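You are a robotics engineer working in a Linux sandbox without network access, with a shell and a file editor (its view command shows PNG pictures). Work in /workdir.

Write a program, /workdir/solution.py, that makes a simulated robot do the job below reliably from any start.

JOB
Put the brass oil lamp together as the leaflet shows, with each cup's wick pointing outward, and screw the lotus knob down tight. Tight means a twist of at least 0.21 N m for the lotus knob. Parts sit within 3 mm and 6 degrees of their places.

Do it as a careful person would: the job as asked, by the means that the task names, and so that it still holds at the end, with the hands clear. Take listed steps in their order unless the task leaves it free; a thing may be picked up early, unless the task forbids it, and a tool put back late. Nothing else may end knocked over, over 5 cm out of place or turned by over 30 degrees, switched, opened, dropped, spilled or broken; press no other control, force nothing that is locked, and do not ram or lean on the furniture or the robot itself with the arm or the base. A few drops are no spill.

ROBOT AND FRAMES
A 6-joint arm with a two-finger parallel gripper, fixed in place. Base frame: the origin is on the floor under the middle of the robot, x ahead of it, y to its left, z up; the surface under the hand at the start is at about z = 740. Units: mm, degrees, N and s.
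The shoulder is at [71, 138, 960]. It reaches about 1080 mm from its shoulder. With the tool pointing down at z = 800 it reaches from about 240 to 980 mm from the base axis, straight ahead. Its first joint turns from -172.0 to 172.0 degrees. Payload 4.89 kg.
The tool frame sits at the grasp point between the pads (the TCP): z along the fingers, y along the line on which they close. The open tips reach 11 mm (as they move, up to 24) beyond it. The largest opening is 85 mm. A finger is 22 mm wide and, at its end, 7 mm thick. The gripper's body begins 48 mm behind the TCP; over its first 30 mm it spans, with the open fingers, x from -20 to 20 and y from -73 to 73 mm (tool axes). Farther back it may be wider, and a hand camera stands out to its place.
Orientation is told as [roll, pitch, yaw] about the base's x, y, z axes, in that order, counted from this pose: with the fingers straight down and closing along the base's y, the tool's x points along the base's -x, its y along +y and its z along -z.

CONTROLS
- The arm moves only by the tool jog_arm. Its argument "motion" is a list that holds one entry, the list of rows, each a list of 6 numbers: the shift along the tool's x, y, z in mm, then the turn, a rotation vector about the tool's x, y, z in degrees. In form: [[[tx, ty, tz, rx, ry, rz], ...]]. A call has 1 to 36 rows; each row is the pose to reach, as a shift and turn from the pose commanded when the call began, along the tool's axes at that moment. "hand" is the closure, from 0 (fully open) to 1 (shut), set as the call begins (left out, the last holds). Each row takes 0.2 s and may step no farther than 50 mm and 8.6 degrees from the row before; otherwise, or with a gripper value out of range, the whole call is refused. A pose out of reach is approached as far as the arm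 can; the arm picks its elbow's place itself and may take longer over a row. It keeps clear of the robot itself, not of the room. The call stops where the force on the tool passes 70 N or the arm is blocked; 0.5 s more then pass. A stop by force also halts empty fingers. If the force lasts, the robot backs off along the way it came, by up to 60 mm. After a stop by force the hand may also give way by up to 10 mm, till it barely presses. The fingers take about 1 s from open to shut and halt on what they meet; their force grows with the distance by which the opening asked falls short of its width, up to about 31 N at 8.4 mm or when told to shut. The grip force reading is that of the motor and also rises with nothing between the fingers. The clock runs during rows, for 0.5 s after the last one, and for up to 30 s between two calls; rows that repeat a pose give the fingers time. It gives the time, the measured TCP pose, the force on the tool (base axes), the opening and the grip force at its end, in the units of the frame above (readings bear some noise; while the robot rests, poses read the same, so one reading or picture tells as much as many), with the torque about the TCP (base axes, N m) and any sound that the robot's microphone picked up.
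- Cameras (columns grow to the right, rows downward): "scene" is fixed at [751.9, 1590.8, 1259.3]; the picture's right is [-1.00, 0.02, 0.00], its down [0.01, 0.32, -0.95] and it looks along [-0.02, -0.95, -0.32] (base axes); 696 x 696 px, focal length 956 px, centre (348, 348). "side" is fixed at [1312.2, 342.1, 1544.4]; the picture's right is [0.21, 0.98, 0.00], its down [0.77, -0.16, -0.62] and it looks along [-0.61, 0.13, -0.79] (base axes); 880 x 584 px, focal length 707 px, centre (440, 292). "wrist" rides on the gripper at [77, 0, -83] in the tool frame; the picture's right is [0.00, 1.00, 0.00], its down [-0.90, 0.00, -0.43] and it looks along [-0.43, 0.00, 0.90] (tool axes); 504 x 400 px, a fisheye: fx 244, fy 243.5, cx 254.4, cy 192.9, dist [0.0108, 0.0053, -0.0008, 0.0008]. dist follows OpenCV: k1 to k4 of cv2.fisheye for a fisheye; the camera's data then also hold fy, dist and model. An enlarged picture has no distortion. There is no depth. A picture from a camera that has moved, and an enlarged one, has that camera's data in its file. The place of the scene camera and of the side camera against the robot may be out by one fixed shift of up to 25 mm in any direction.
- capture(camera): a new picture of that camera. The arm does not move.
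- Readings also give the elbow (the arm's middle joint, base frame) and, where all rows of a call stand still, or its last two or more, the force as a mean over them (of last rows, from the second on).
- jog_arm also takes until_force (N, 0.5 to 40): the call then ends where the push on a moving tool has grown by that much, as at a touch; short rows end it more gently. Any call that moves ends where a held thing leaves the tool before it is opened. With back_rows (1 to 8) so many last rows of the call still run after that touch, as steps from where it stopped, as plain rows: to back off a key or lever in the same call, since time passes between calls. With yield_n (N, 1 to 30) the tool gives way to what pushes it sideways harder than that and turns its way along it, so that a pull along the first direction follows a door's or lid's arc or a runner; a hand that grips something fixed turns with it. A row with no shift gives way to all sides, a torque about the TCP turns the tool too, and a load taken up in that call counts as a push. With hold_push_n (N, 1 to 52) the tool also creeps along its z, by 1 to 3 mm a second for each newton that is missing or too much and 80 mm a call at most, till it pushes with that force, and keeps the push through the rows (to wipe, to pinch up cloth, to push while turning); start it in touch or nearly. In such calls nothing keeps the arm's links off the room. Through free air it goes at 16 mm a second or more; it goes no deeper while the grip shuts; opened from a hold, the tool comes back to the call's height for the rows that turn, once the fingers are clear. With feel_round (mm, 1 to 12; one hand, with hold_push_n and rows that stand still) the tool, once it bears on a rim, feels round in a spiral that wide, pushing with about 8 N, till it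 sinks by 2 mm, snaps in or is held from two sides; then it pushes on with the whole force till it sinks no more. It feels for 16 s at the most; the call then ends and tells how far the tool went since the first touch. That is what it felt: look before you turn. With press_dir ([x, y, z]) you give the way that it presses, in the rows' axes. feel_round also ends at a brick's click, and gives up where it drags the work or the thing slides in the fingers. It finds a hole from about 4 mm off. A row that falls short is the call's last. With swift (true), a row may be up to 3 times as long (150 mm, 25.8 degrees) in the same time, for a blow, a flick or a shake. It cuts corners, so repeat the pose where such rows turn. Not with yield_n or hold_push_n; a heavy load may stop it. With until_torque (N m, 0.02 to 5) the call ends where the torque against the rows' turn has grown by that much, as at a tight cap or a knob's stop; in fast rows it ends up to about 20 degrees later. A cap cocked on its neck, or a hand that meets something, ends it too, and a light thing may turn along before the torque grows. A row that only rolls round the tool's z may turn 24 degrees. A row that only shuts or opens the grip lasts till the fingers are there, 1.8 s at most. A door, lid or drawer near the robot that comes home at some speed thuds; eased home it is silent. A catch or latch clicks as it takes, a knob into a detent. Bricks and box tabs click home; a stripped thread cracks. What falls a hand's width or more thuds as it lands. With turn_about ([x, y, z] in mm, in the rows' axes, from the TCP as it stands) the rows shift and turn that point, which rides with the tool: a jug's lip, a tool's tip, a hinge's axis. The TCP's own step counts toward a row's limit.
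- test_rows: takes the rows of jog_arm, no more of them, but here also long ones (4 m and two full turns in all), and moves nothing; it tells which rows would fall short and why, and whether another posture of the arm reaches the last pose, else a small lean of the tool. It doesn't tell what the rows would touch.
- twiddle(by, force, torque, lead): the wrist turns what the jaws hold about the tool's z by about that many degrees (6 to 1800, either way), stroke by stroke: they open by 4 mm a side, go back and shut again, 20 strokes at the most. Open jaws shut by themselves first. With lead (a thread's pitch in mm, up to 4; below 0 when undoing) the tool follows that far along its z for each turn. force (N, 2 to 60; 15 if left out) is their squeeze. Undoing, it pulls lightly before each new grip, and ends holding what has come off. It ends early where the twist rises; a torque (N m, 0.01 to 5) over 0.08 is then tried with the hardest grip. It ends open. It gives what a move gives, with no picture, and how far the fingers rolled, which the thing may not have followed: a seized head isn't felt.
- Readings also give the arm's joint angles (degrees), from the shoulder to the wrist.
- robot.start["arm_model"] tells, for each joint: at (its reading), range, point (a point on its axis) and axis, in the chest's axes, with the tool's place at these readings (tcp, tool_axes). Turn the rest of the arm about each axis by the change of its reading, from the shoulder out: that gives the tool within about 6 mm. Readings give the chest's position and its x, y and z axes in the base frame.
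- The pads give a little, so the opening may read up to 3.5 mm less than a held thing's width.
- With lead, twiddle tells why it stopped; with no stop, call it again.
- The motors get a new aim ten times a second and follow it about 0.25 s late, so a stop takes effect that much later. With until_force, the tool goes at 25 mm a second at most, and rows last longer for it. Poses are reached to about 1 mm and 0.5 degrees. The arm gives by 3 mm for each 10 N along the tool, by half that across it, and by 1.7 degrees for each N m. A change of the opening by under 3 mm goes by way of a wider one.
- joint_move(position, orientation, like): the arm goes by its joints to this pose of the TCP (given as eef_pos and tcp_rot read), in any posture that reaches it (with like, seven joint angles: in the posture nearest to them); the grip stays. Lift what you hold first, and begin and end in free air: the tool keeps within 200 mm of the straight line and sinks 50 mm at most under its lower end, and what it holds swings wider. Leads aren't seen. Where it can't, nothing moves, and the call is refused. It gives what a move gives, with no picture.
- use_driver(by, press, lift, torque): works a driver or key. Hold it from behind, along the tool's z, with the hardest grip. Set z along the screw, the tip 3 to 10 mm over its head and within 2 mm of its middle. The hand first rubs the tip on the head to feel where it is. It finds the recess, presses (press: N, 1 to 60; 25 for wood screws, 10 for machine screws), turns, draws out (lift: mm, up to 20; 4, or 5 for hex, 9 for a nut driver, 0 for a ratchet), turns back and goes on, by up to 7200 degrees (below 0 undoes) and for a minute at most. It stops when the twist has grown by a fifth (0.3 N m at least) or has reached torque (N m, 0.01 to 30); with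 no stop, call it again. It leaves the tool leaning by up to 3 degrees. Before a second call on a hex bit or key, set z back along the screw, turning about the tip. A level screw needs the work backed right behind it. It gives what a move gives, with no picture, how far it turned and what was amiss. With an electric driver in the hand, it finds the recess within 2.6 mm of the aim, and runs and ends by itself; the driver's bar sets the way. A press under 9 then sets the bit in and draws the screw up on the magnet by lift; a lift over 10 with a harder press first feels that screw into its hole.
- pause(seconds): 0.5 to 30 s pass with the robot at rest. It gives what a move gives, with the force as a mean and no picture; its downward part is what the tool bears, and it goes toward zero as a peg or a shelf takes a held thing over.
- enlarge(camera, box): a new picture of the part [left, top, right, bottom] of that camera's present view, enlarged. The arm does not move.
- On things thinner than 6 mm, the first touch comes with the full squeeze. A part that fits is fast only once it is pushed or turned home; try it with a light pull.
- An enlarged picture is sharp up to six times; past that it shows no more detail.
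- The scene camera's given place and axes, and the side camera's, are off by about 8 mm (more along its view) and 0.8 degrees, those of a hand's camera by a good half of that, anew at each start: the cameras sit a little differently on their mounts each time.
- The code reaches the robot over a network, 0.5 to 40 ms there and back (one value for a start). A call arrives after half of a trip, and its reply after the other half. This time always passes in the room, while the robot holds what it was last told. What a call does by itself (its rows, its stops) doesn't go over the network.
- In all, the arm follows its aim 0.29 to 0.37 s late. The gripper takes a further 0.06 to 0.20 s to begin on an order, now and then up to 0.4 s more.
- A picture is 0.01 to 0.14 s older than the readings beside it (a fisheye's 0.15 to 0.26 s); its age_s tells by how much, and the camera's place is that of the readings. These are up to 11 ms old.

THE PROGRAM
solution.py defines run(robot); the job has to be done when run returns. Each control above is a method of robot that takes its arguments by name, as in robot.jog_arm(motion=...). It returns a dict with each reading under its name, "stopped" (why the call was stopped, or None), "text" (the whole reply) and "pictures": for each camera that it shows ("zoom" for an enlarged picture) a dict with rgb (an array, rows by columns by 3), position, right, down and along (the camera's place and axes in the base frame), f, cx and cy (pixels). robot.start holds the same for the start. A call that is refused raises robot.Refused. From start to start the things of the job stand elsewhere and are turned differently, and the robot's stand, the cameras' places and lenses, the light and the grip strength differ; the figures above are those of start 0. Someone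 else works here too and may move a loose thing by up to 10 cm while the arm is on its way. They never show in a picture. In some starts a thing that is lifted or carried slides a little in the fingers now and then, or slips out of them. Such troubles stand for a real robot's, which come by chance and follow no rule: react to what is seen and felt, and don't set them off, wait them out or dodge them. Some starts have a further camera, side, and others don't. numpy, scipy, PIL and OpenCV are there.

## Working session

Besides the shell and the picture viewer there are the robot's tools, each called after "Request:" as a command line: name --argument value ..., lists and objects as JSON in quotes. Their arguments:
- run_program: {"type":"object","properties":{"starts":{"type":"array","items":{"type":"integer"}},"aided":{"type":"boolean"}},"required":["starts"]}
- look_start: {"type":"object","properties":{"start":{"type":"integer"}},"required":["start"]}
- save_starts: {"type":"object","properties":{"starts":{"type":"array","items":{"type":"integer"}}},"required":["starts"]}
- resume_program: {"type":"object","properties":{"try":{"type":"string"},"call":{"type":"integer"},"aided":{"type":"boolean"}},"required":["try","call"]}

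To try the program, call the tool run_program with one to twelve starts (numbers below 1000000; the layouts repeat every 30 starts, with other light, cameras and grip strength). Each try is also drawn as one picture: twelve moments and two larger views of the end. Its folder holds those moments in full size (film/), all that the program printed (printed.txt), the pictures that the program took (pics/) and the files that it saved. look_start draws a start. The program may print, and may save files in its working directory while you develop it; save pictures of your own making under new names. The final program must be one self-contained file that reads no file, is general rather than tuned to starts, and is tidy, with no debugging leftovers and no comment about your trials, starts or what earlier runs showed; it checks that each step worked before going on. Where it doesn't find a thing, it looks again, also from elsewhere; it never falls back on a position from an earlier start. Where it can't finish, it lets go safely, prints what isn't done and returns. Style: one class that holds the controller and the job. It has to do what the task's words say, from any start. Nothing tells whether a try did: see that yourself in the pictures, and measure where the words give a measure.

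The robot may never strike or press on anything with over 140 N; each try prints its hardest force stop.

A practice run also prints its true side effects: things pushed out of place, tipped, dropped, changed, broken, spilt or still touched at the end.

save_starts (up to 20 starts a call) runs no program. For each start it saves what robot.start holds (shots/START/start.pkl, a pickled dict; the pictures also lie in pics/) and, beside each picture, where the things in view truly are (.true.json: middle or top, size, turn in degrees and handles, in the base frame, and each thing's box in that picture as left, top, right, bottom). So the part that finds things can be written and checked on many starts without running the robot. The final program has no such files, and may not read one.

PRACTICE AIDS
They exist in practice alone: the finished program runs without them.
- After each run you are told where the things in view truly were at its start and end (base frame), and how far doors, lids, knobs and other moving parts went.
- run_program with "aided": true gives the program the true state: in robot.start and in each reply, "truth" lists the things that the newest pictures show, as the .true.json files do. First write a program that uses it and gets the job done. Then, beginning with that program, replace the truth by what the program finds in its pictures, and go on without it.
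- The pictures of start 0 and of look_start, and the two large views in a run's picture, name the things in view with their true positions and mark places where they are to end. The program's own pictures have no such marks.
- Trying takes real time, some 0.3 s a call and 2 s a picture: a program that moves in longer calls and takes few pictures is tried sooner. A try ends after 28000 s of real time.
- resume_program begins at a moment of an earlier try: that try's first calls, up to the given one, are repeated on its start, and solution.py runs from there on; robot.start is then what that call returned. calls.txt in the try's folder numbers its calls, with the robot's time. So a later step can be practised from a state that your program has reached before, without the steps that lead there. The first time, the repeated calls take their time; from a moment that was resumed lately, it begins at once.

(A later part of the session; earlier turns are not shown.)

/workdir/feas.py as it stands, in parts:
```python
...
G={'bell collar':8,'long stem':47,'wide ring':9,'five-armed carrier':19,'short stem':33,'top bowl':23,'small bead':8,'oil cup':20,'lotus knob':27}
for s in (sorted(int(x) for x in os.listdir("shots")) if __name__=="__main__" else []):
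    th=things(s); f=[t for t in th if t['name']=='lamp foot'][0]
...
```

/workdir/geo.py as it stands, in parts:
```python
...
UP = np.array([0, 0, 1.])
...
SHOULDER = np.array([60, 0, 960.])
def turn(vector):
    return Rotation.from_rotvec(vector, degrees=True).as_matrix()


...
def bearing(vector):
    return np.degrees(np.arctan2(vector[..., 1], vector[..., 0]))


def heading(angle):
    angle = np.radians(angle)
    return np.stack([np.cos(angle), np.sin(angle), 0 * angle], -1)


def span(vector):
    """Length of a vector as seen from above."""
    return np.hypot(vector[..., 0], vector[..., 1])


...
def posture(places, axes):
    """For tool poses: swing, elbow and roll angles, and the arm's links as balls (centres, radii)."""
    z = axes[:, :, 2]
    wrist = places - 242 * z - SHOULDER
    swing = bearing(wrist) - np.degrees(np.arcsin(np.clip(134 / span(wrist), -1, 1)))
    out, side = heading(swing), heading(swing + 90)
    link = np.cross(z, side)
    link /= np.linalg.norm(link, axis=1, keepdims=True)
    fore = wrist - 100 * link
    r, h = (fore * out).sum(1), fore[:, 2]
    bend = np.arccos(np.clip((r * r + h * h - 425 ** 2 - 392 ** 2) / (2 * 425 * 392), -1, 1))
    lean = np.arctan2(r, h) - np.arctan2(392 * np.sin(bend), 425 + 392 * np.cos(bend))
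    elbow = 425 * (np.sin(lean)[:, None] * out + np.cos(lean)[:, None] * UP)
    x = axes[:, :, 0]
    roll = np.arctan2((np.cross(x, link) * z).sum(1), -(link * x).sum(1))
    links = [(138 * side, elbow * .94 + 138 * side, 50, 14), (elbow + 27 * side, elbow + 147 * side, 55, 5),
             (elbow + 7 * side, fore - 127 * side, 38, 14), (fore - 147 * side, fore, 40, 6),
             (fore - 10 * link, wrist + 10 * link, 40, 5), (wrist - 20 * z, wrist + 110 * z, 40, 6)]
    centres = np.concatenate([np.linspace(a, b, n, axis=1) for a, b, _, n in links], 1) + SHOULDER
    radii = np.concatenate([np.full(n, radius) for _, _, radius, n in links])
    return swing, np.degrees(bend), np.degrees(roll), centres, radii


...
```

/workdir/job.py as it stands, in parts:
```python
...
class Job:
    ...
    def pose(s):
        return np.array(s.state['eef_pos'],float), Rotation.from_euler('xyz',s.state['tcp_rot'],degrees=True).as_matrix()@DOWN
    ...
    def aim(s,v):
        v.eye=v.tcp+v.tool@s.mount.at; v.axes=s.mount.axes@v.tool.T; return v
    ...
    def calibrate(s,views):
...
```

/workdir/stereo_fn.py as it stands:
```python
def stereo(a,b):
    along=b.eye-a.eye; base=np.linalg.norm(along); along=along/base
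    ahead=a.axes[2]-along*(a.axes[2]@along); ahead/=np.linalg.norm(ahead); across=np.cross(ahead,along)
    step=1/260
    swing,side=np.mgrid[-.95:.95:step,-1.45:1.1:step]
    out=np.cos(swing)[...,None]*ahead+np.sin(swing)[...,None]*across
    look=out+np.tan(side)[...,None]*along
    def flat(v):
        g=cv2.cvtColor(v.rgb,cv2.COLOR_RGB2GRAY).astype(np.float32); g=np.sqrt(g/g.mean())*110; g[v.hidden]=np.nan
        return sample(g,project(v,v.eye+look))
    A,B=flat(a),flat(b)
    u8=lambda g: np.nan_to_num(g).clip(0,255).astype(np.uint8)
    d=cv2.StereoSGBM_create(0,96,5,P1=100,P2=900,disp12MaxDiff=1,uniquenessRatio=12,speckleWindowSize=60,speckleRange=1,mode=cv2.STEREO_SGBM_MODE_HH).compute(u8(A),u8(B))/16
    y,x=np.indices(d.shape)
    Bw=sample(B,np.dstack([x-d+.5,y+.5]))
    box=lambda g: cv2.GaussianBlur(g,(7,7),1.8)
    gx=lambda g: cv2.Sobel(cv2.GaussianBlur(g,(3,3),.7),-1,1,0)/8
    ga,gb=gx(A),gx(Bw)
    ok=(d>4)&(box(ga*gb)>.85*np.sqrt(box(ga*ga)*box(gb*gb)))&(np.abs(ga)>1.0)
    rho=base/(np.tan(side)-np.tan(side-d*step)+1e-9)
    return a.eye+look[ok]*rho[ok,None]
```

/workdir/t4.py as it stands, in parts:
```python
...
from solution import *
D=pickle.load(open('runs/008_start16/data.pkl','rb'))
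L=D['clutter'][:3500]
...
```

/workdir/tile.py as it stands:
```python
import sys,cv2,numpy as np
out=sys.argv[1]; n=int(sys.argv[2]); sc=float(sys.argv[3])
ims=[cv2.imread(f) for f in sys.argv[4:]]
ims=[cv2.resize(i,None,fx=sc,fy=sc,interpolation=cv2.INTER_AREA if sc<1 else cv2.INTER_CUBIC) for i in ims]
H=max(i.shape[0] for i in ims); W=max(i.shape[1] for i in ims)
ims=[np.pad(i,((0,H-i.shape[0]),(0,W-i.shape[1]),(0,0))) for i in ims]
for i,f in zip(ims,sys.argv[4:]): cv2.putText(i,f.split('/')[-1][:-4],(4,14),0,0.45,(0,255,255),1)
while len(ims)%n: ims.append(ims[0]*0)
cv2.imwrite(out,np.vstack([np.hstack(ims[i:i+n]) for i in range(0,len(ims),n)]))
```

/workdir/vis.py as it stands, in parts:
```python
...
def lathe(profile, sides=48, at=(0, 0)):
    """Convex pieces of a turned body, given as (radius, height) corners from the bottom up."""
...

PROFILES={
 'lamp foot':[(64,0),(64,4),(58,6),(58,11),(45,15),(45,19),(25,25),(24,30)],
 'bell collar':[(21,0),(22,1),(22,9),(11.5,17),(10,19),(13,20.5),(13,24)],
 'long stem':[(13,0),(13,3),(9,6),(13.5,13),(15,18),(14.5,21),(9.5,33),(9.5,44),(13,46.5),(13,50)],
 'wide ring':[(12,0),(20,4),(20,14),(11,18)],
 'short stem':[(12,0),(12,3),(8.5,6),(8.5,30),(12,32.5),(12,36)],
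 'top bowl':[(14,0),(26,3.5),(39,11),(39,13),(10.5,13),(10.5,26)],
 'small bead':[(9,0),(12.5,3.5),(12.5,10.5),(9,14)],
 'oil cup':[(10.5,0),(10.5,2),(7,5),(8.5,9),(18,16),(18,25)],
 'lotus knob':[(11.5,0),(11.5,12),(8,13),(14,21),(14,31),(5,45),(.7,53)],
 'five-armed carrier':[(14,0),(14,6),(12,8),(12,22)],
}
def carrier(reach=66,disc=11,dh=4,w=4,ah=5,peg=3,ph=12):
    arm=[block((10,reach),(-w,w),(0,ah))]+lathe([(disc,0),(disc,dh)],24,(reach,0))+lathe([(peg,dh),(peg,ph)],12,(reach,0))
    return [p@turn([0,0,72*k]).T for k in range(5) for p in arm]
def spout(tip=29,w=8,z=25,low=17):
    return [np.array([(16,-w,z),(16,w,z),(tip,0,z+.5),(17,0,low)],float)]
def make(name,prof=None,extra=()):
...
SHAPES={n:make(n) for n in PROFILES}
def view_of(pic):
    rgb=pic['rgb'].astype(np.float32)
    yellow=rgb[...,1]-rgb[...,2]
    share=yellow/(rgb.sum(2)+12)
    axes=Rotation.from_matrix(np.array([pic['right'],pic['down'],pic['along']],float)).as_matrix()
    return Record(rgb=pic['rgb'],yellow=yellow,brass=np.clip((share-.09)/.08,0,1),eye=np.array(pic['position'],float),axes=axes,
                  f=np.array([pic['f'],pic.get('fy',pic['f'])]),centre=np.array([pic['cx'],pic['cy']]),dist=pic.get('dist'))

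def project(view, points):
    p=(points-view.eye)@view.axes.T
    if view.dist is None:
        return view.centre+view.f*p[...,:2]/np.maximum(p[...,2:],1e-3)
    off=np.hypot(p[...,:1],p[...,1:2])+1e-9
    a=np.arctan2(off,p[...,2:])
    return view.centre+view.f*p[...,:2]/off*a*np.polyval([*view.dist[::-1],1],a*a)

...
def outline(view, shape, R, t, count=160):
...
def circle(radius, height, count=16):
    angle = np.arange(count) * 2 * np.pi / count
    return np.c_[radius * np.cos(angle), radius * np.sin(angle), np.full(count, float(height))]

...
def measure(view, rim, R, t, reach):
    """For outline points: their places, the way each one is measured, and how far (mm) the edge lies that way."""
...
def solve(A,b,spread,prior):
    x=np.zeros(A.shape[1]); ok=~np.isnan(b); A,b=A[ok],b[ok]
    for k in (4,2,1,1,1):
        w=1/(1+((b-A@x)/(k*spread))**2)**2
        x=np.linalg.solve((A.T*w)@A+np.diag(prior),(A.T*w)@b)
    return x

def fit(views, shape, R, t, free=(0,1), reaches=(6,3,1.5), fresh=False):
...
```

Request:
run_program --starts '[23,7]' --aided true

```text
start 23: the program ran to its end; ended at 116 s after 97 calls; force stops 0; side effects: none; picture: runs/013_start23/film.png
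truly, at the start (base frame, mm): lamp foot middle [690.0, -189.0, 855.0], turned 85.0 degrees; bell collar middle [810.0, -343.0, 752.0], turned -8.0 degrees; long stem middle [708.0, -305.0, 765.0], turned -84.0 degrees; wide ring middle [581.0, -141.0, 749.0], turned -101.0 degrees; five-armed carrier middle [592.0, -379.0, 751.0], turned 98.0 degrees; short stem middle [749.0, -457.0, 758.0], turned -91.0 degrees; top bowl middle [842.0, -236.0, 753.0], turned -82.0 degrees; small bead middle [498.0, -40.0, 747.0], turned -85.0 degrees; oil cup middle [766.0, -27.0, 754.0], turned 37.0 degrees; oil cup middle [662.0, 44.0, 754.0], turned -19.0 degrees; oil cup middle [561.0, -42.0, 754.0], turned 128.0 degrees; oil cup middle [505.0, 67.0, 754.0], turned 27.0 degrees; oil cup middle [678.0, -69.0, 754.0], turned -17.0 degrees; lotus knob middle [806.0, 40.0, 766.0], turned 24.0 degrees; leaflet middle [329.0, -209.0, 873.0], turned 87.0 degrees; star die middle [545.0, 170.0, 748.0], turned -90.0 degrees
truly, at the end (base frame, mm): lamp foot middle [690.0, -189.0, 855.0], turned 85.0 degrees; bell collar middle [810.0, -343.0, 752.0], turned -8.0 degrees; long stem middle [708.0, -305.0, 765.0], turned -84.0 degrees; wide ring middle [581.0, -141.0, 749.0], turned -101.0 degrees; five-armed carrier middle [592.0, -379.0, 751.0], turned 98.0 degrees; short stem middle [749.0, -457.0, 758.0], turned -91.0 degrees; top bowl middle [842.0, -236.0, 753.0], turned -82.0 degrees; small bead middle [498.0, -40.0, 747.0], turned -85.0 degrees; oil cup middle [766.0, -27.0, 754.0], turned 37.0 degrees; oil cup middle [662.0, 44.0, 754.0], turned -19.0 degrees; oil cup middle [561.0, -42.0, 754.0], turned 128.0 degrees; oil cup middle [505.0, 67.0, 754.0], turned 27.0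 degrees; oil cup middle [678.0, -69.0, 754.0], turned -17.0 degrees; lotus knob middle [806.0, 40.0, 766.0], turned 24.0 degrees
begin ([-43.1, 44.3, 0.0, 24.6], [(88.5, 35), (259.2, 0), (259.2, 0)])
-43 44.8 2.1  ([-42.9, 45.1, 0.0, 24.3], [(86.7, 35), (255.1, 0), (255.1, 0)])
-43 47.2 2.6  ([-43.1, 47.0, 0.0, 25.4], [(81.7, 35), (245.3, 0), (245.3, 0)])
-43 51.2 2.4  ([-43.0, 51.3, 0.0, 24.6], [(70.6, 37), (222.9, 0), (222.9, 0)])
-43 51.6 2.1  ([-43.0, 51.6, 0.0, 25.1], [(69.8, 37), (221.3, 0), (221.3, 0)])
-43 52.4 2.7  ([-43.0, 52.4, 0.0, 24.9], [(67.7, 37), (217.1, 0), (217.1, 0)])
-43 52.8 3.1  ([-42.9, 52.7, 0.0, 25.1], [(67.0, 37), (215.6, 0), (215.6, 0)])
-43 53.2 2.1  ([-43.1, 52.9, 0.0, 25.7], [(66.3, 37), (214.4, 0), (214.4, 0)])
-43 53.6 2.2  ([-42.9, 53.8, 0.0, 24.7], [(64.1, 38), (209.9, 0), (209.9, 0)])
-43 54.0 2.2  ([-43.1, 54.0, 0.0, 25.1], [(63.5, 37), (208.7, 0), (208.7, 0)])
-43 60.0 2.5  ([-43.0, 59.8, 0.0, 25.2], [(48.2, 39), (178.6, 0), (178.6, 0)])
-43 60.8 2.4  ([-43.1, 60.8, 0.0, 25.0], [(45.5, 39), (173.3, 0), (173.3, 0)])
-43 61.2 2.3  ([-43.0, 61.2, 0.0, 25.0], [(44.4, 40), (171.4, 0), (171.4, 0)])
-43 61.6 3.0  ([-43.0, 61.5, 0.0, 25.2], [(43.6, 40), (169.9, 0), (169.9, 0)])
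-43 62.0 3.6  ([-43.0, 61.9, 0.0, 25.2], [(42.5, 40), (167.9, 0), (167.9, 0)])
-43 62.4 4.0  35 N ([-43.0, 62.5, 0.0, 24.8], [(40.8, 40), (164.9, 0), (164.9, 0)])
-43 62.8 4.5  45 N ([-43.0, 62.9, 0.0, 24.7], [(39.7, 40), (162.9, 0), (162.9, 0)])
-43 63.2 5.8  56 N ([-43.0, 63.4, 0.0, 24.6], [(38.4, 40), (160.4, 0), (160.4, 0)])
end ([-43.0, 63.4, 0.0, 24.6], [(38.4, 40), (160.4, 0), (160.4, 0)])
begin ([-62.0, 49.5, 0.0, 21.2], [(70.4, 29), (231.0, 49), (237.5, 0)])
-62 65.2 3.3  56 N ([-61.9, 65.5, 0.0, 19.0], [(38.6, 42), (131.2, 20), (133.0, 0)])
-62 65.6 4.0  56 N ([-62.0, 65.5, 0.0, 20.3], [(38.7, 42), (131.2, 20), (133.1, 2)])
-62 66.0 3.4  58 N ([-61.9, 66.4, 0.0, 19.6], [(36.3, 43), (125.1, 18), (126.8, 2)])
-62 66.4 4.8  68 N ([-61.9, 66.7, 0.0, 19.3], [(35.5, 43), (123.1, 18), (124.7, 2)])
stopped stopped in row 2: the arm was blocked (upper arm on something outside); the commanded pose is now the measured one
-62 66.8 12.4  74 N ([-62.0, 66.8, 0.0, 19.2], [(35.3, 43), (122.4, 18), (124.1, 2)])
end ([-62.0, 66.8, 0.0, 19.2], [(35.3, 43), (122.4, 18), (124.1, 2)])

start 7: the program ran to its end; ended at 66 s after 51 calls; force stops 0; side effects: none; picture: runs/013_start7/film.png
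truly, at the start (base frame, mm): lamp foot middle [299.0, 748.0, 855.0], turned -179.0 degrees; bell collar middle [164.0, 844.0, 752.0], turned 178.0 degrees; long stem middle [402.0, 832.0, 765.0], turned -83.0 degrees; wide ring middle [472.0, 755.0, 749.0], turned 68.0 degrees; five-armed carrier middle [474.0, 644.0, 751.0], turned 3.0 degrees; short stem middle [531.0, 843.0, 758.0], turned 167.0 degrees; top bowl middle [276.0, 571.0, 753.0], turned -18.0 degrees; small bead middle [395.0, 530.0, 747.0], turned -5.0 degrees; oil cup middle [214.0, 928.0, 754.0], turned -134.0 degrees; oil cup middle [49.0, 831.0, 754.0], turned 80.0 degrees; oil cup middle [336.0, 885.0, 754.0], turned 69.0 degrees; oil cup middle [-12.0, 871.0, 754.0], turned -97.0 degrees; oil cup middle [124.0, 624.0, 754.0], turned 106.0 degrees; lotus knob middle [64.0, 590.0, 766.0], turned 39.0 degrees; leaflet middle [350.0, 394.0, 873.0], turned 180.0 degrees
truly, at the end (base frame, mm): lamp foot middle [299.0, 748.0, 855.0], turned -179.0 degrees; bell collar middle [164.0, 844.0, 752.0], turned 178.0 degrees; long stem middle [402.0, 832.0, 765.0], turned -83.0 degrees; wide ring middle [472.0, 755.0, 749.0], turned 68.0 degrees; five-armed carrier middle [474.0, 644.0, 751.0], turned 3.0 degrees; short stem middle [531.0, 843.0, 758.0], turned 167.0 degrees; top bowl middle [276.0, 571.0, 753.0], turned -18.0 degrees; small bead middle [395.0, 530.0, 747.0], turned -5.0 degrees; oil cup middle [214.0, 928.0, 754.0], turned -134.0 degrees; oil cup middle [49.0, 831.0, 754.0], turned 80.0 degrees; oil cup middle [336.0, 885.0, 754.0], turned 69.0 degrees; oil cup middle [-12.0, 871.0, 754.0], turned -97.0 degrees; oil cup middle [124.0, 624.0, 754.0], turned 106.0 degrees; lotus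 knob middle [64.0, 590.0, 766.0], turned 39.0 degrees; leaflet middle [358.0, 382.0, 873.0], turned 177.0 degrees
begin ([37.0, 61.1, 0.0, 37.6], [(123.5, 66), (160.6, 100), (127.7, 62)])
37 71.4 4.8  ([37.0, 71.2, 0.0, 38.0], [(75.0, 80), (92.0, 90), (32.4, 50)])
37 71.8 9.0  55 N ([37.0, 71.9, 0.0, 37.7], [(71.1, 81), (87.0, 89), (27.4, 48)])
end ([37.0, 71.9, 0.0, 37.7], [(71.1, 81), (87.0, 89), (27.4, 48)])
begin ([37.0, 45.9, 0.0, 71.9], [(178.1, 53), (255.3, 100), (89.0, 98)])
37 50.8 2.5  55 N ([37.1, 50.7, 0.0, 71.8], [(161.4, 56), (226.7, 100), (53.9, 89)])
37 51.2 6.1  55 N ([36.9, 51.0, 0.0, 72.0], [(160.4, 56), (224.9, 100), (49.6, 88)])
end ([36.9, 51.0, 0.0, 72.0], [(160.4, 56), (224.9, 100), (49.6, 88)])
stopped stopped in row 6: the arm was blocked (forearm on something outside); the commanded pose is now the measured one
begin ([37.2, 34.3, 0.0, 93.8], [(216.0, 45), (318.3, 100), (64.4, 100)])
stopped stopped in row 3: the arm was blocked (forearm on something outside); the commanded pose is now the measured one
37 38.4 54.7  106 N ([37.4, 34.9, 0.0, 93.0], [(214.4, 45), (315.2, 100), (62.8, 100)])
end ([37.4, 34.9, 0.0, 93.0], [(214.4, 45), (315.2, 100), (62.8, 100)])
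```

```bash
cd /workdir && cat > t5.py <<'EOF'
from geo import *
E=np.linspace([519.8,362.5,1005],[100,377.5,1005],400)
for sw,lean in ((56,72.6),(46,72.7),(36,72.5),(29,73.2)):
    out,side=heading(sw),heading(sw+90); a=np.radians(lean); u=np.sin(a)*out+np.cos(a)*UP
    for d in (425,400):
        print(sw,d,[int(cKDTree(E).query(SHOULDER+d*u+L*side)[0]) for L in range(0,221,20)])
EOF
python3 t5.py
```

```text
56 425 [89, 85, 83, 82, 82, 84, 87, 91, 96, 102, 108, 115]
56 400 [92, 86, 81, 78, 75, 74, 75, 77, 80, 84, 90, 97]
46 425 [111, 103, 95, 89, 84, 82, 81, 83, 86, 92, 99, 107]
46 400 [120, 109, 100, 91, 84, 79, 75, 73, 74, 78, 83, 90]
36 425 [153, 140, 127, 116, 105, 96, 89, 84, 82, 83, 87, 93]
36 400 [162, 148, 135, 122, 110, 99, 89, 82, 77, 75, 76, 80]
29 425 [185, 170, 155, 140, 126, 113, 102, 91, 84, 79, 77, 80]
29 400 [194, 178, 163, 147, 132, 118, 105, 93, 83, 75, 71, 70]
```

```bash
cd /workdir && python3 - <<'EOF'
s=open('geo.py').read()
a=s.index("    links = [(138"); b=s.index("    centres = np.concatenate")
s=s[:a]+"""    end = fore - 127 * side
    links = [(138 * side, elbow + 138 * side, 45, 16), (elbow + 138 * side, elbow + 152 * side, 87, 2),
             (elbow + 7 * side, elbow + 70 * side, 62, 2), (elbow + 7 * side, end, 38, 16), (end, end, 66, 1),
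             (fore, wrist, 60, 3), (wrist, wrist + 110 * z, 42, 6)]
"""+s[b:]
open('geo.py','w').write(s)
EOF
cat > prof.py <<'EOF'
import pickle,sys
from solution import *
import vis
def load(run):
    D=pickle.load(open(run+'/data.pkl','rb')); s=Job(Record(start=D['start'])); V=[]
    for x in D['pics']:
        v=view_of(x['pic']); s.state=x['read']; v.tcp,v.tool=s.pose(); v.tag=x['tag']; v.truth=x['truth']; V.append(s.aim(v))
    s.foot=D['F']; s.parts=[Record(**p) for p in D['parts']]
    return s,V
def weights(prof,local):
    prof=np.array(prof,float); rz=np.c_[span(local),local[:,2]]
    a=prof[:-1]; d=np.diff(prof,axis=0)
    k=np.clip(((rz[:,None]-a)*d).sum(2)/(d*d).sum(1),0,1); dist=np.linalg.norm(a+k[...,None]*d-rz[:,None],axis=2); i=dist.argmin(1); r=np.arange(len(rz))
    W=np.zeros((len(rz),len(prof))); W[r,i]=1-k[r,i]; W[r,i+1]+=k[r,i]
    return W,dist[r,i]
def draw(v,shape,R,t):
    im=v.rgb[:,:,::-1].copy(); c,n=outline(v,shape,R,t,400)
    for u in project(v,c@R.T+t): cv2.circle(im,tuple(((u-.5)*16).astype(int).tolist()),12,(255,0,0),-1,cv2.LINE_AA,4)
    return im
if __name__=='__main__':
    P={k:np.array(v,float) for k,v in PROFILES.items()}
    P['lamp foot']=np.array([(64,0),(64,4),(58,6),(58,10),(56,12),(45,15),(45,18),(43,20),(25,25),(24,30)],float)
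    P['wide ring']=np.array([(12,0),(19.5,4),(20,6),(20,12),(19.5,14),(11,18)],float)
    P['long stem']=np.array([(13,0),(13,3),(9,6),(13.5,13),(15,16),(15,20),(9.5,33),(9.5,44),(13,46.5),(13,50)],float)
    runs=[load(f'runs/008_start{k}') for k in (6,16)]
    groups=[]
    for ri,(s,V) in enumerate(runs):
        s.calibrate([v for v in V if v.tag=='foot'])
        groups.append(Record(ri=ri,name='lamp foot',t=s.foot.copy(),R=np.eye(3),views=[v for v in V if v.tag=='foot']))
        for tag in sorted({v.tag for v in V if isinstance(v.tag,tuple)}):
            p=s.parts[tag[1]]; vs=[s.aim(v) for v in V if v.tag==tag]
            if 'carrier' in p.name or (ri==1 and 'collar' in p.name): continue
            R,t,q=fit(vs,SHAPES[p.name],p.axes,np.r_[p.place[:2],s.table]); groups.append(Record(ri=ri,name=p.name,t=t,R=R,views=vs))
    names=[n for n in P if 'carrier' not in n]; at={}; n=14+2*len(groups)
    for k in names: at[k]=n; n+=2*len(P[k])
    for reach in (3,2,1.5,1,1,1):
        A,b=[],[]
        for gi,g in enumerate(groups):
            s=runs[g.ri][0]; shape=lathe(P[g.name],64)+(spout() if g.name=='oil cup' else [])
            for v in g.views:
                s.aim(v); pts,way,off,sc=measure(v,outline(v,shape,g.R,g.t,240),g.R,g.t,reach)
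                loc=(pts-g.t)@g.R; W,dist=weights(P[g.name],loc); off[dist>.3]=np.nan
                rad=(pts-g.t)*[1,1,0]; rad/=span(rad)[:,None]+1e-9
                a=np.zeros((len(pts),n)); o=7*g.ri
                a[:,o:o+3]=-way@v.tool; a[:,o+3:o+6]=-np.cross(pts-v.eye,way)@v.tool*np.pi/180; a[:,o+6]=way[:,2]
                a[:,14+2*gi:16+2*gi]=way[:,:2]; m=W.shape[1]; o=at[g.name]
                a[:,o:o+m]=W*(way*rad).sum(1)[:,None]; a[:,o+m:o+2*m]=W*way[:,2:]
                w=np.minimum(sc/4,1); A.append(a*w[:,None]); b.append(off*w)
        A,b=np.vstack(A),np.concatenate(b); pri=np.full(n,.01)
        for k in names:
            m=len(P[k]); pri[at[k]:at[k]+2*m]=2; pri[at[k]+m]=1e6
            if k not in('oil cup','lotus knob'): pri[at[k]+2*m-1]=1e6
        x=solve(A,b,reach/4,pri)
        for ri,(s,V) in enumerate(runs):
            s.mount.at=s.mount.at+x[7*ri:7*ri+3]; s.mount.axes=s.mount.axes@turn(x[7*ri+3:7*ri+6]).T
        for gi,g in enumerate(groups): g.t=g.t+[*x[14+2*gi:16+2*gi],x[7*g.ri+6]]
        for k in names: m=len(P[k]); P[k]+=x[at[k]:at[k]+2*m].reshape(2,m).T
        print(reach,np.nanmedian(abs(b-A@x)).round(3))
    for k in names: print(repr(k),':',[tuple(p) for p in P[k].round(1).tolist()],',')
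    ims=[]
    for g in groups:
        s=runs[g.ri][0]
        if g.name=='lamp foot': print(g.t,s.mount.at)
        for j,v in enumerate(g.views):
            cv2.imwrite(f'v/p{g.ri}_{g.name.split()[-1]}{groups.index(g) if 0 else [id(x) for x in groups].index(id(g))}_{j}.png',draw(s.aim(v),lathe(P[g.name],64)+(spout() if g.name=='oil cup' else []),g.R,g.t))
    pickle.dump([(s.mount,[g.t for g in groups if g.ri==ri][0]) for ri,(s,V) in enumerate(runs)],open('mounts.pkl','wb'))
EOF
cat geo.py vis.py stereo_fn.py job.py exp.py > solution.py; rm -f v/p[01]_*; python3 prof.py; ls v/p[01]_* | tr '\n' ' '
```

```text
foot [ 619.31 -171.51  740.92] [ 80.52   1.05 -82.37] 0.118
foot [268.65 805.31 739.81] [ 74.89   4.09 -82.41] 0.148
3 0.089
2 0.082
1.5 0.077
1 0.071
1 0.071
1 0.07
'lamp foot' : [(63.6, -0.0), (63.9, 4.7), (58.2, 6.0), (58.7, 10.3), (56.2, 13.0), (45.0, 15.0), (45.0, 18.0), (43.0, 20.0), (25.0, 25.0), (24.5, 30.0)] ,
'bell collar' : [(21.1, 0.0), (21.8, 0.1), (21.9, 9.4), (12.2, 17.2), (10.7, 19.4), (12.6, 21.2), (13.3, 24.0)] ,
'long stem' : [(12.7, 0.0), (12.9, 2.9), (8.7, 6.1), (13.5, 13.2), (14.6, 16.3), (14.2, 19.3), (9.3, 30.2), (9.3, 44.4), (12.8, 47.4), (12.8, 50.0)] ,
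'wide ring' : [(11.0, 0.0), (19.4, 4.2), (19.3, 6.5), (19.8, 12.6), (19.7, 14.1), (10.8, 18.0)] ,
'short stem' : [(11.8, -0.0), (12.0, 2.8), (8.3, 5.9), (8.3, 30.4), (11.7, 33.1), (12.1, 36.0)] ,
'top bowl' : [(14.3, -0.0), (23.9, 6.6), (38.8, 12.1), (38.5, 14.2), (10.4, 13.0), (10.0, 26.0)] ,
'small bead' : [(9.0, -0.0), (12.0, 2.8), (12.3, 11.2), (9.0, 14.0)] ,
'oil cup' : [(10.6, 0.0), (10.9, 2.0), (7.8, 5.1), (8.8, 9.5), (17.5, 15.6), (18.0, 26.2)] ,
'lotus knob' : [(11.2, 0.0), (11.3, 12.2), (8.6, 12.5), (14.6, 19.3), (14.3, 30.9), (5.0, 45.0), (1.1, 53.2)] ,
[ 619.2915539  -171.47342026  739.90242178] [ 81.08599832   0.83058013 -81.62939118]
[268.62178665 805.19810609 739.41339581] [ 74.98177144   4.04046915 -82.25453392]
v/p0_bead7_0.png v/p0_bowl8_0.png v/p0_bowl8_1.png v/p0_bowl8_2.png v/p0_bowl8_3.png v/p0_collar1_0.png v/p0_collar1_1.png v/p0_cup4_0.png v/p0_cup4_1.png v/p0_cup4_2.png v/p0_cup4_3.png v/p0_cup5_0.png v/p0_cup5_1.png v/p0_cup5_2.png v/p0_foot0_0.png v/p0_foot0_1.png v/p0_foot0_10.png v/p0_foot0_11.png v/p0_foot0_2.png v/p0_foot0_3.png v/p0_foot0_4.png v/p0_foot0_5.png v/p0_foot0_6.png v/p0_foot0_7.png v/p0_foot0_8.png v/p0_foot0_9.png v/p0_knob3_0.png v/p0_knob3_1.png v/p0_knob3_2.png v/p0_knob3_3.png v/p0_ring9_0.png v/p0_ring9_1.png v/p0_stem2_0.png v/p0_stem2_1.png v/p0_stem6_0.png v/p0_stem6_1.png v/p0_stem6_2.png v/p0_stem6_3.png v/p1_bead15_0.png v/p1_bowl16_0.png v/p1_bowl16_1.png v/p1_bowl16_2.png v/p1_cup13_0.png v/p1_cup13_1.png v/p1_cup13_2.png v/p1_cup13_3.png v/p1_cup14_0.png v/p1_cup14_1.png v/p1_foot10_0.png v/p1_foot10_1.png v/p1_foot10_10.png v/p1_foot10_11.png v/p1_foot10_2.png v/p1_foot10_3.png v/p1_foot10_4.png v/p1_foot10_5.png v/p1_foot10_6.png v/p1_foot10_7.png v/p1_foot10_8.png v/p1_foot10_9.png v/p1_knob12_0.png v/p1_knob12_1.png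 v/p1_knob12_2.png v/p1_knob12_3.png v/p1_ring17_0.png v/p1_stem11_0.png 
```

```bash
cd /workdir && python3 tile.py v/a.png 4 1 v/p0_collar1_0.png v/p0_stem2_0.png v/p0_ring9_0.png v/p0_bowl8_2.png v/p0_cup4_1.png v/p0_cup5_2.png v/p0_knob3_0.png v/p0_foot0_10.png v/p0_stem6_1.png v/p0_bead7_0.png v/p0_cup4_3.png v/p0_cup5_1.png
```

```text
(no output)
```

View /workdir/v/a.png

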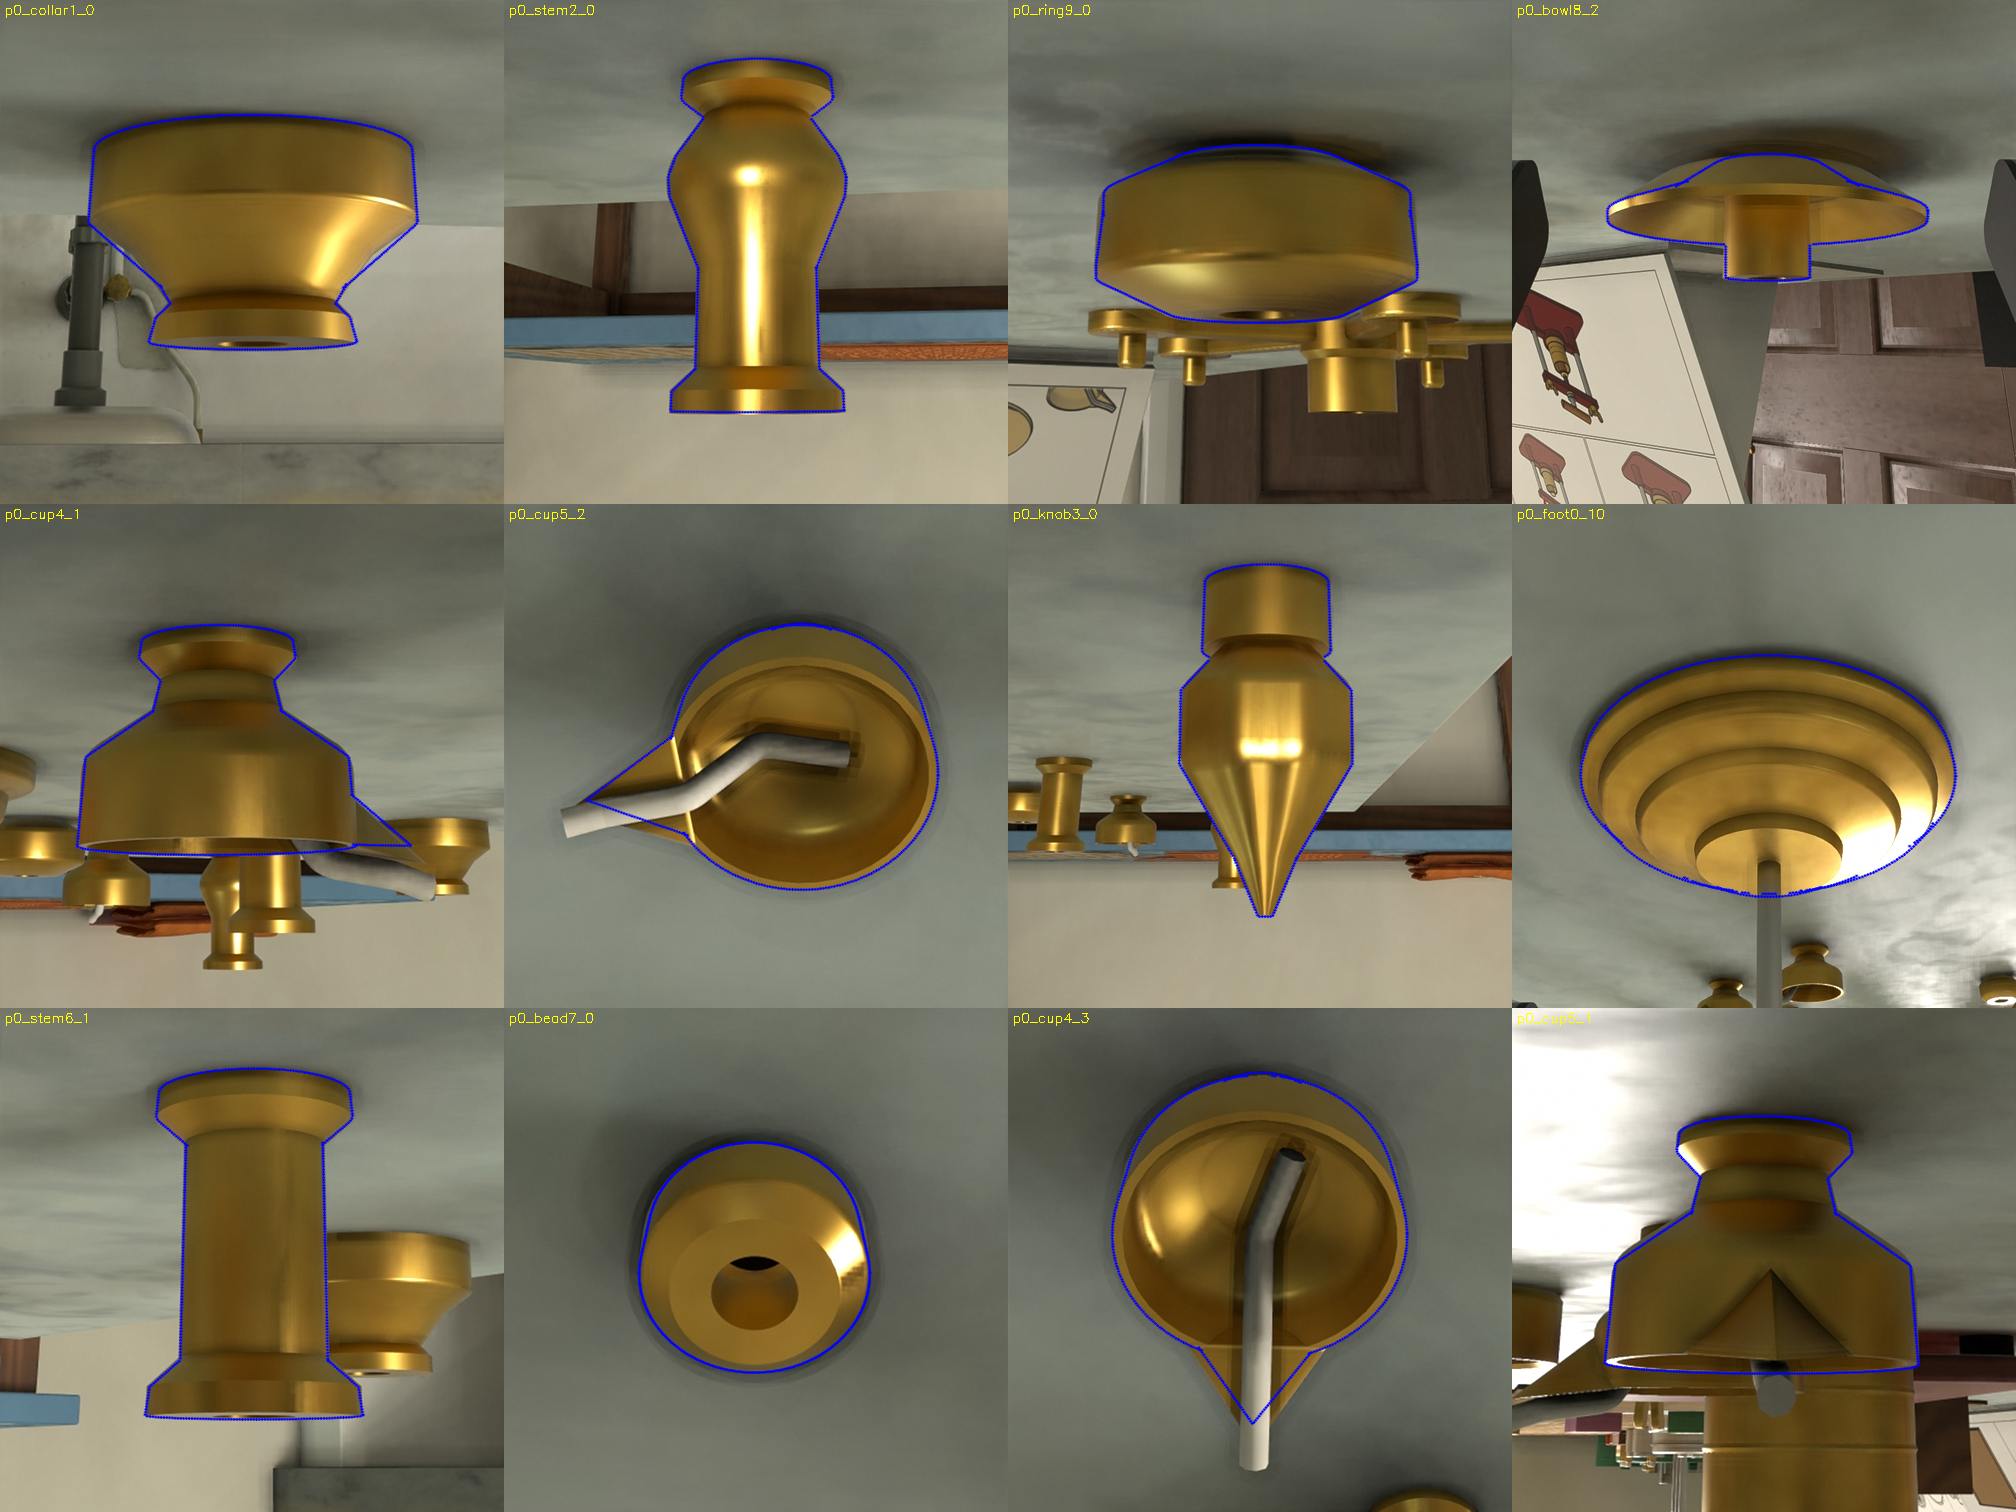

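```bash
cd /workdir && python3 - <<'EOF'
s=open('vis.py').read()
a=s.index("PROFILES={"); b=s.index("def carrier(")
s=s[:a]+"""PROFILES={
 'lamp foot':[(63.7,0),(64,4.7),(58.5,6),(58.5,10.5),(56,13),(45,15),(45,18),(24.5,25),(24.5,30)],
 'bell collar':[(21.9,0),(21.9,9.4),(10.7,18.7),(13,21),(13,24)],
 'long stem':[(12.8,0),(12.8,2.9),(8.7,6.1),(14.8,15.5),(14.4,19.5),(9.3,30),(9.3,44.4),(12.8,47.2),(12.8,50)],
 'wide ring':[(11,0),(19.6,4.2),(19.8,14),(10.8,18)],
 'short stem':[(11.9,0),(11.9,2.8),(8.3,5.9),(8.3,30.4),(11.9,33),(11.9,36)],
 'top bowl':[(18,0),(31,6),(38.8,12),(38.6,14),(10.2,14),(10.2,26)],
 'small bead':[(9,0),(12.3,3),(12.3,11),(9,14)],
 'oil cup':[(10.8,0),(10.8,2),(7.8,5.1),(8.8,9.3),(17.8,15.3),(18,26)],
 'lotus knob':[(11.3,0),(11.3,12.2),(8.6,12.5),(14.5,19.3),(14.3,30.9),(5,45),(1.1,53)],
 'five-armed carrier':[(14,0),(14,6),(12,8),(12,22)],
}
"""+s[b:]
s=s.replace("""def spout(tip=29,w=8,z=25,low=17):
    return [np.array([(16,-w,z),(16,w,z),(tip,0,z+.5),(17,0,low)],float)]""","""def spout(tip=31.5,w=9.5,z=26,low=17.5):
    return [np.array([(15.3,-w,z),(15.3,w,z),(tip,0,z),(17.8,0,low)],float)]""")
open('vis.py','w').write(s)
EOF
cat geo.py vis.py stereo_fn.py job.py exp.py > solution.py
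cat > prof2.py <<'EOF'
from prof import *
from scipy.optimize import minimize
runs=[load(f'runs/008_start{k}') for k in (6,16)]; G=[]
for (s,V),(m,t) in zip(runs,pickle.load(open('mounts.pkl','rb'))):
    s.mount=m; vs=[s.aim(v) for v in V if isinstance(v.tag,tuple) and 'carrier' in v.tag[0]]; p=s.parts[vs[0].tag[1]]
    best=max((fit(vs[-1:],SHAPES[p.name],p.axes@turn(a*UP),np.r_[p.place[:2],t[2]]+k*6.2*p.axes[:,1],(0,1,5),(4,2,1),True) for a,k in((90,-1),(-90,1))),key=lambda x:x[2])
    print(best[1],bearing(best[0][:,0]),best[2],p.place,bearing(p.axes[:,0]),len(vs)); G.append([vs,best[0],best[1]])
def shape(x): return lathe([(x[7],0),(x[7],x[8]),(x[9],x[8]+2),(x[9],22)])+carrier(*x[:7])
def cost(x):
    c=0
    for vs,R,t in G:
        for v in vs:
            off=measure(v,outline(v,shape(x),R,t,500),R,t,1.5)[2]; c+=np.nan_to_num(np.exp(-off**2/.3)).mean()
    return -c
x=np.array([66,11,4,4,5,3,12,14,6,12.])
for it in range(3):
    for i in range(len(x)):
        d=np.array([-1.5,-1,-.5,-.25,0,.25,.5,1,1.5]) if it<2 else np.array([-.3,-.15,0,.15,.3]); c=[cost(x+np.eye(len(x))[i]*e) for e in d]; x[i]+=d[np.argmin(c)]
    for g in G: g[1],g[2],q=fit(g[0],shape(x),g[1],g[2],(0,1,5),(2,1),True)
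    print(x,min(c))
k=0
for vs,R,t in G:
    for v in vs: cv2.imwrite(f'v/q{k}.png',draw(v,shape(x),R,t)); k+=1
s,V=runs[0]; v=[s.aim(v) for v in V if isinstance(v.tag,tuple) and 'ring' in v.tag[0]][0]; cv2.imwrite(f'v/q{k}.png',draw(v,shape(x),*G[0][1:]))
EOF
rm -f v/q*.png; python3 prof2.py; python3 tile.py v/a.png 3 1.3 v/q*.png
```

```text
[ 545.83234205 -428.02540927  739.90242178] 21.420432941028125 0.5745345306563243 [ 551.         -426.          740.91808432] 111.00000000000001 2
[507.81246951 647.25606723 739.41339581] 91.28598413911985 0.5951176797113897 [507.         654.         739.80896264] -179.0 3
[64.5  11.25  4.    3.75  4.75  3.25 13.   14.    6.25 11.5 ] -2.7082343173018284
[64.25 11.25  4.    3.75  4.75  3.25 13.   14.    6.75 11.5 ] -2.761350075614514
[64.25 11.25  4.15  3.9   4.6   3.1  13.15 13.85  6.6  11.5 ] -2.808973632062719
```

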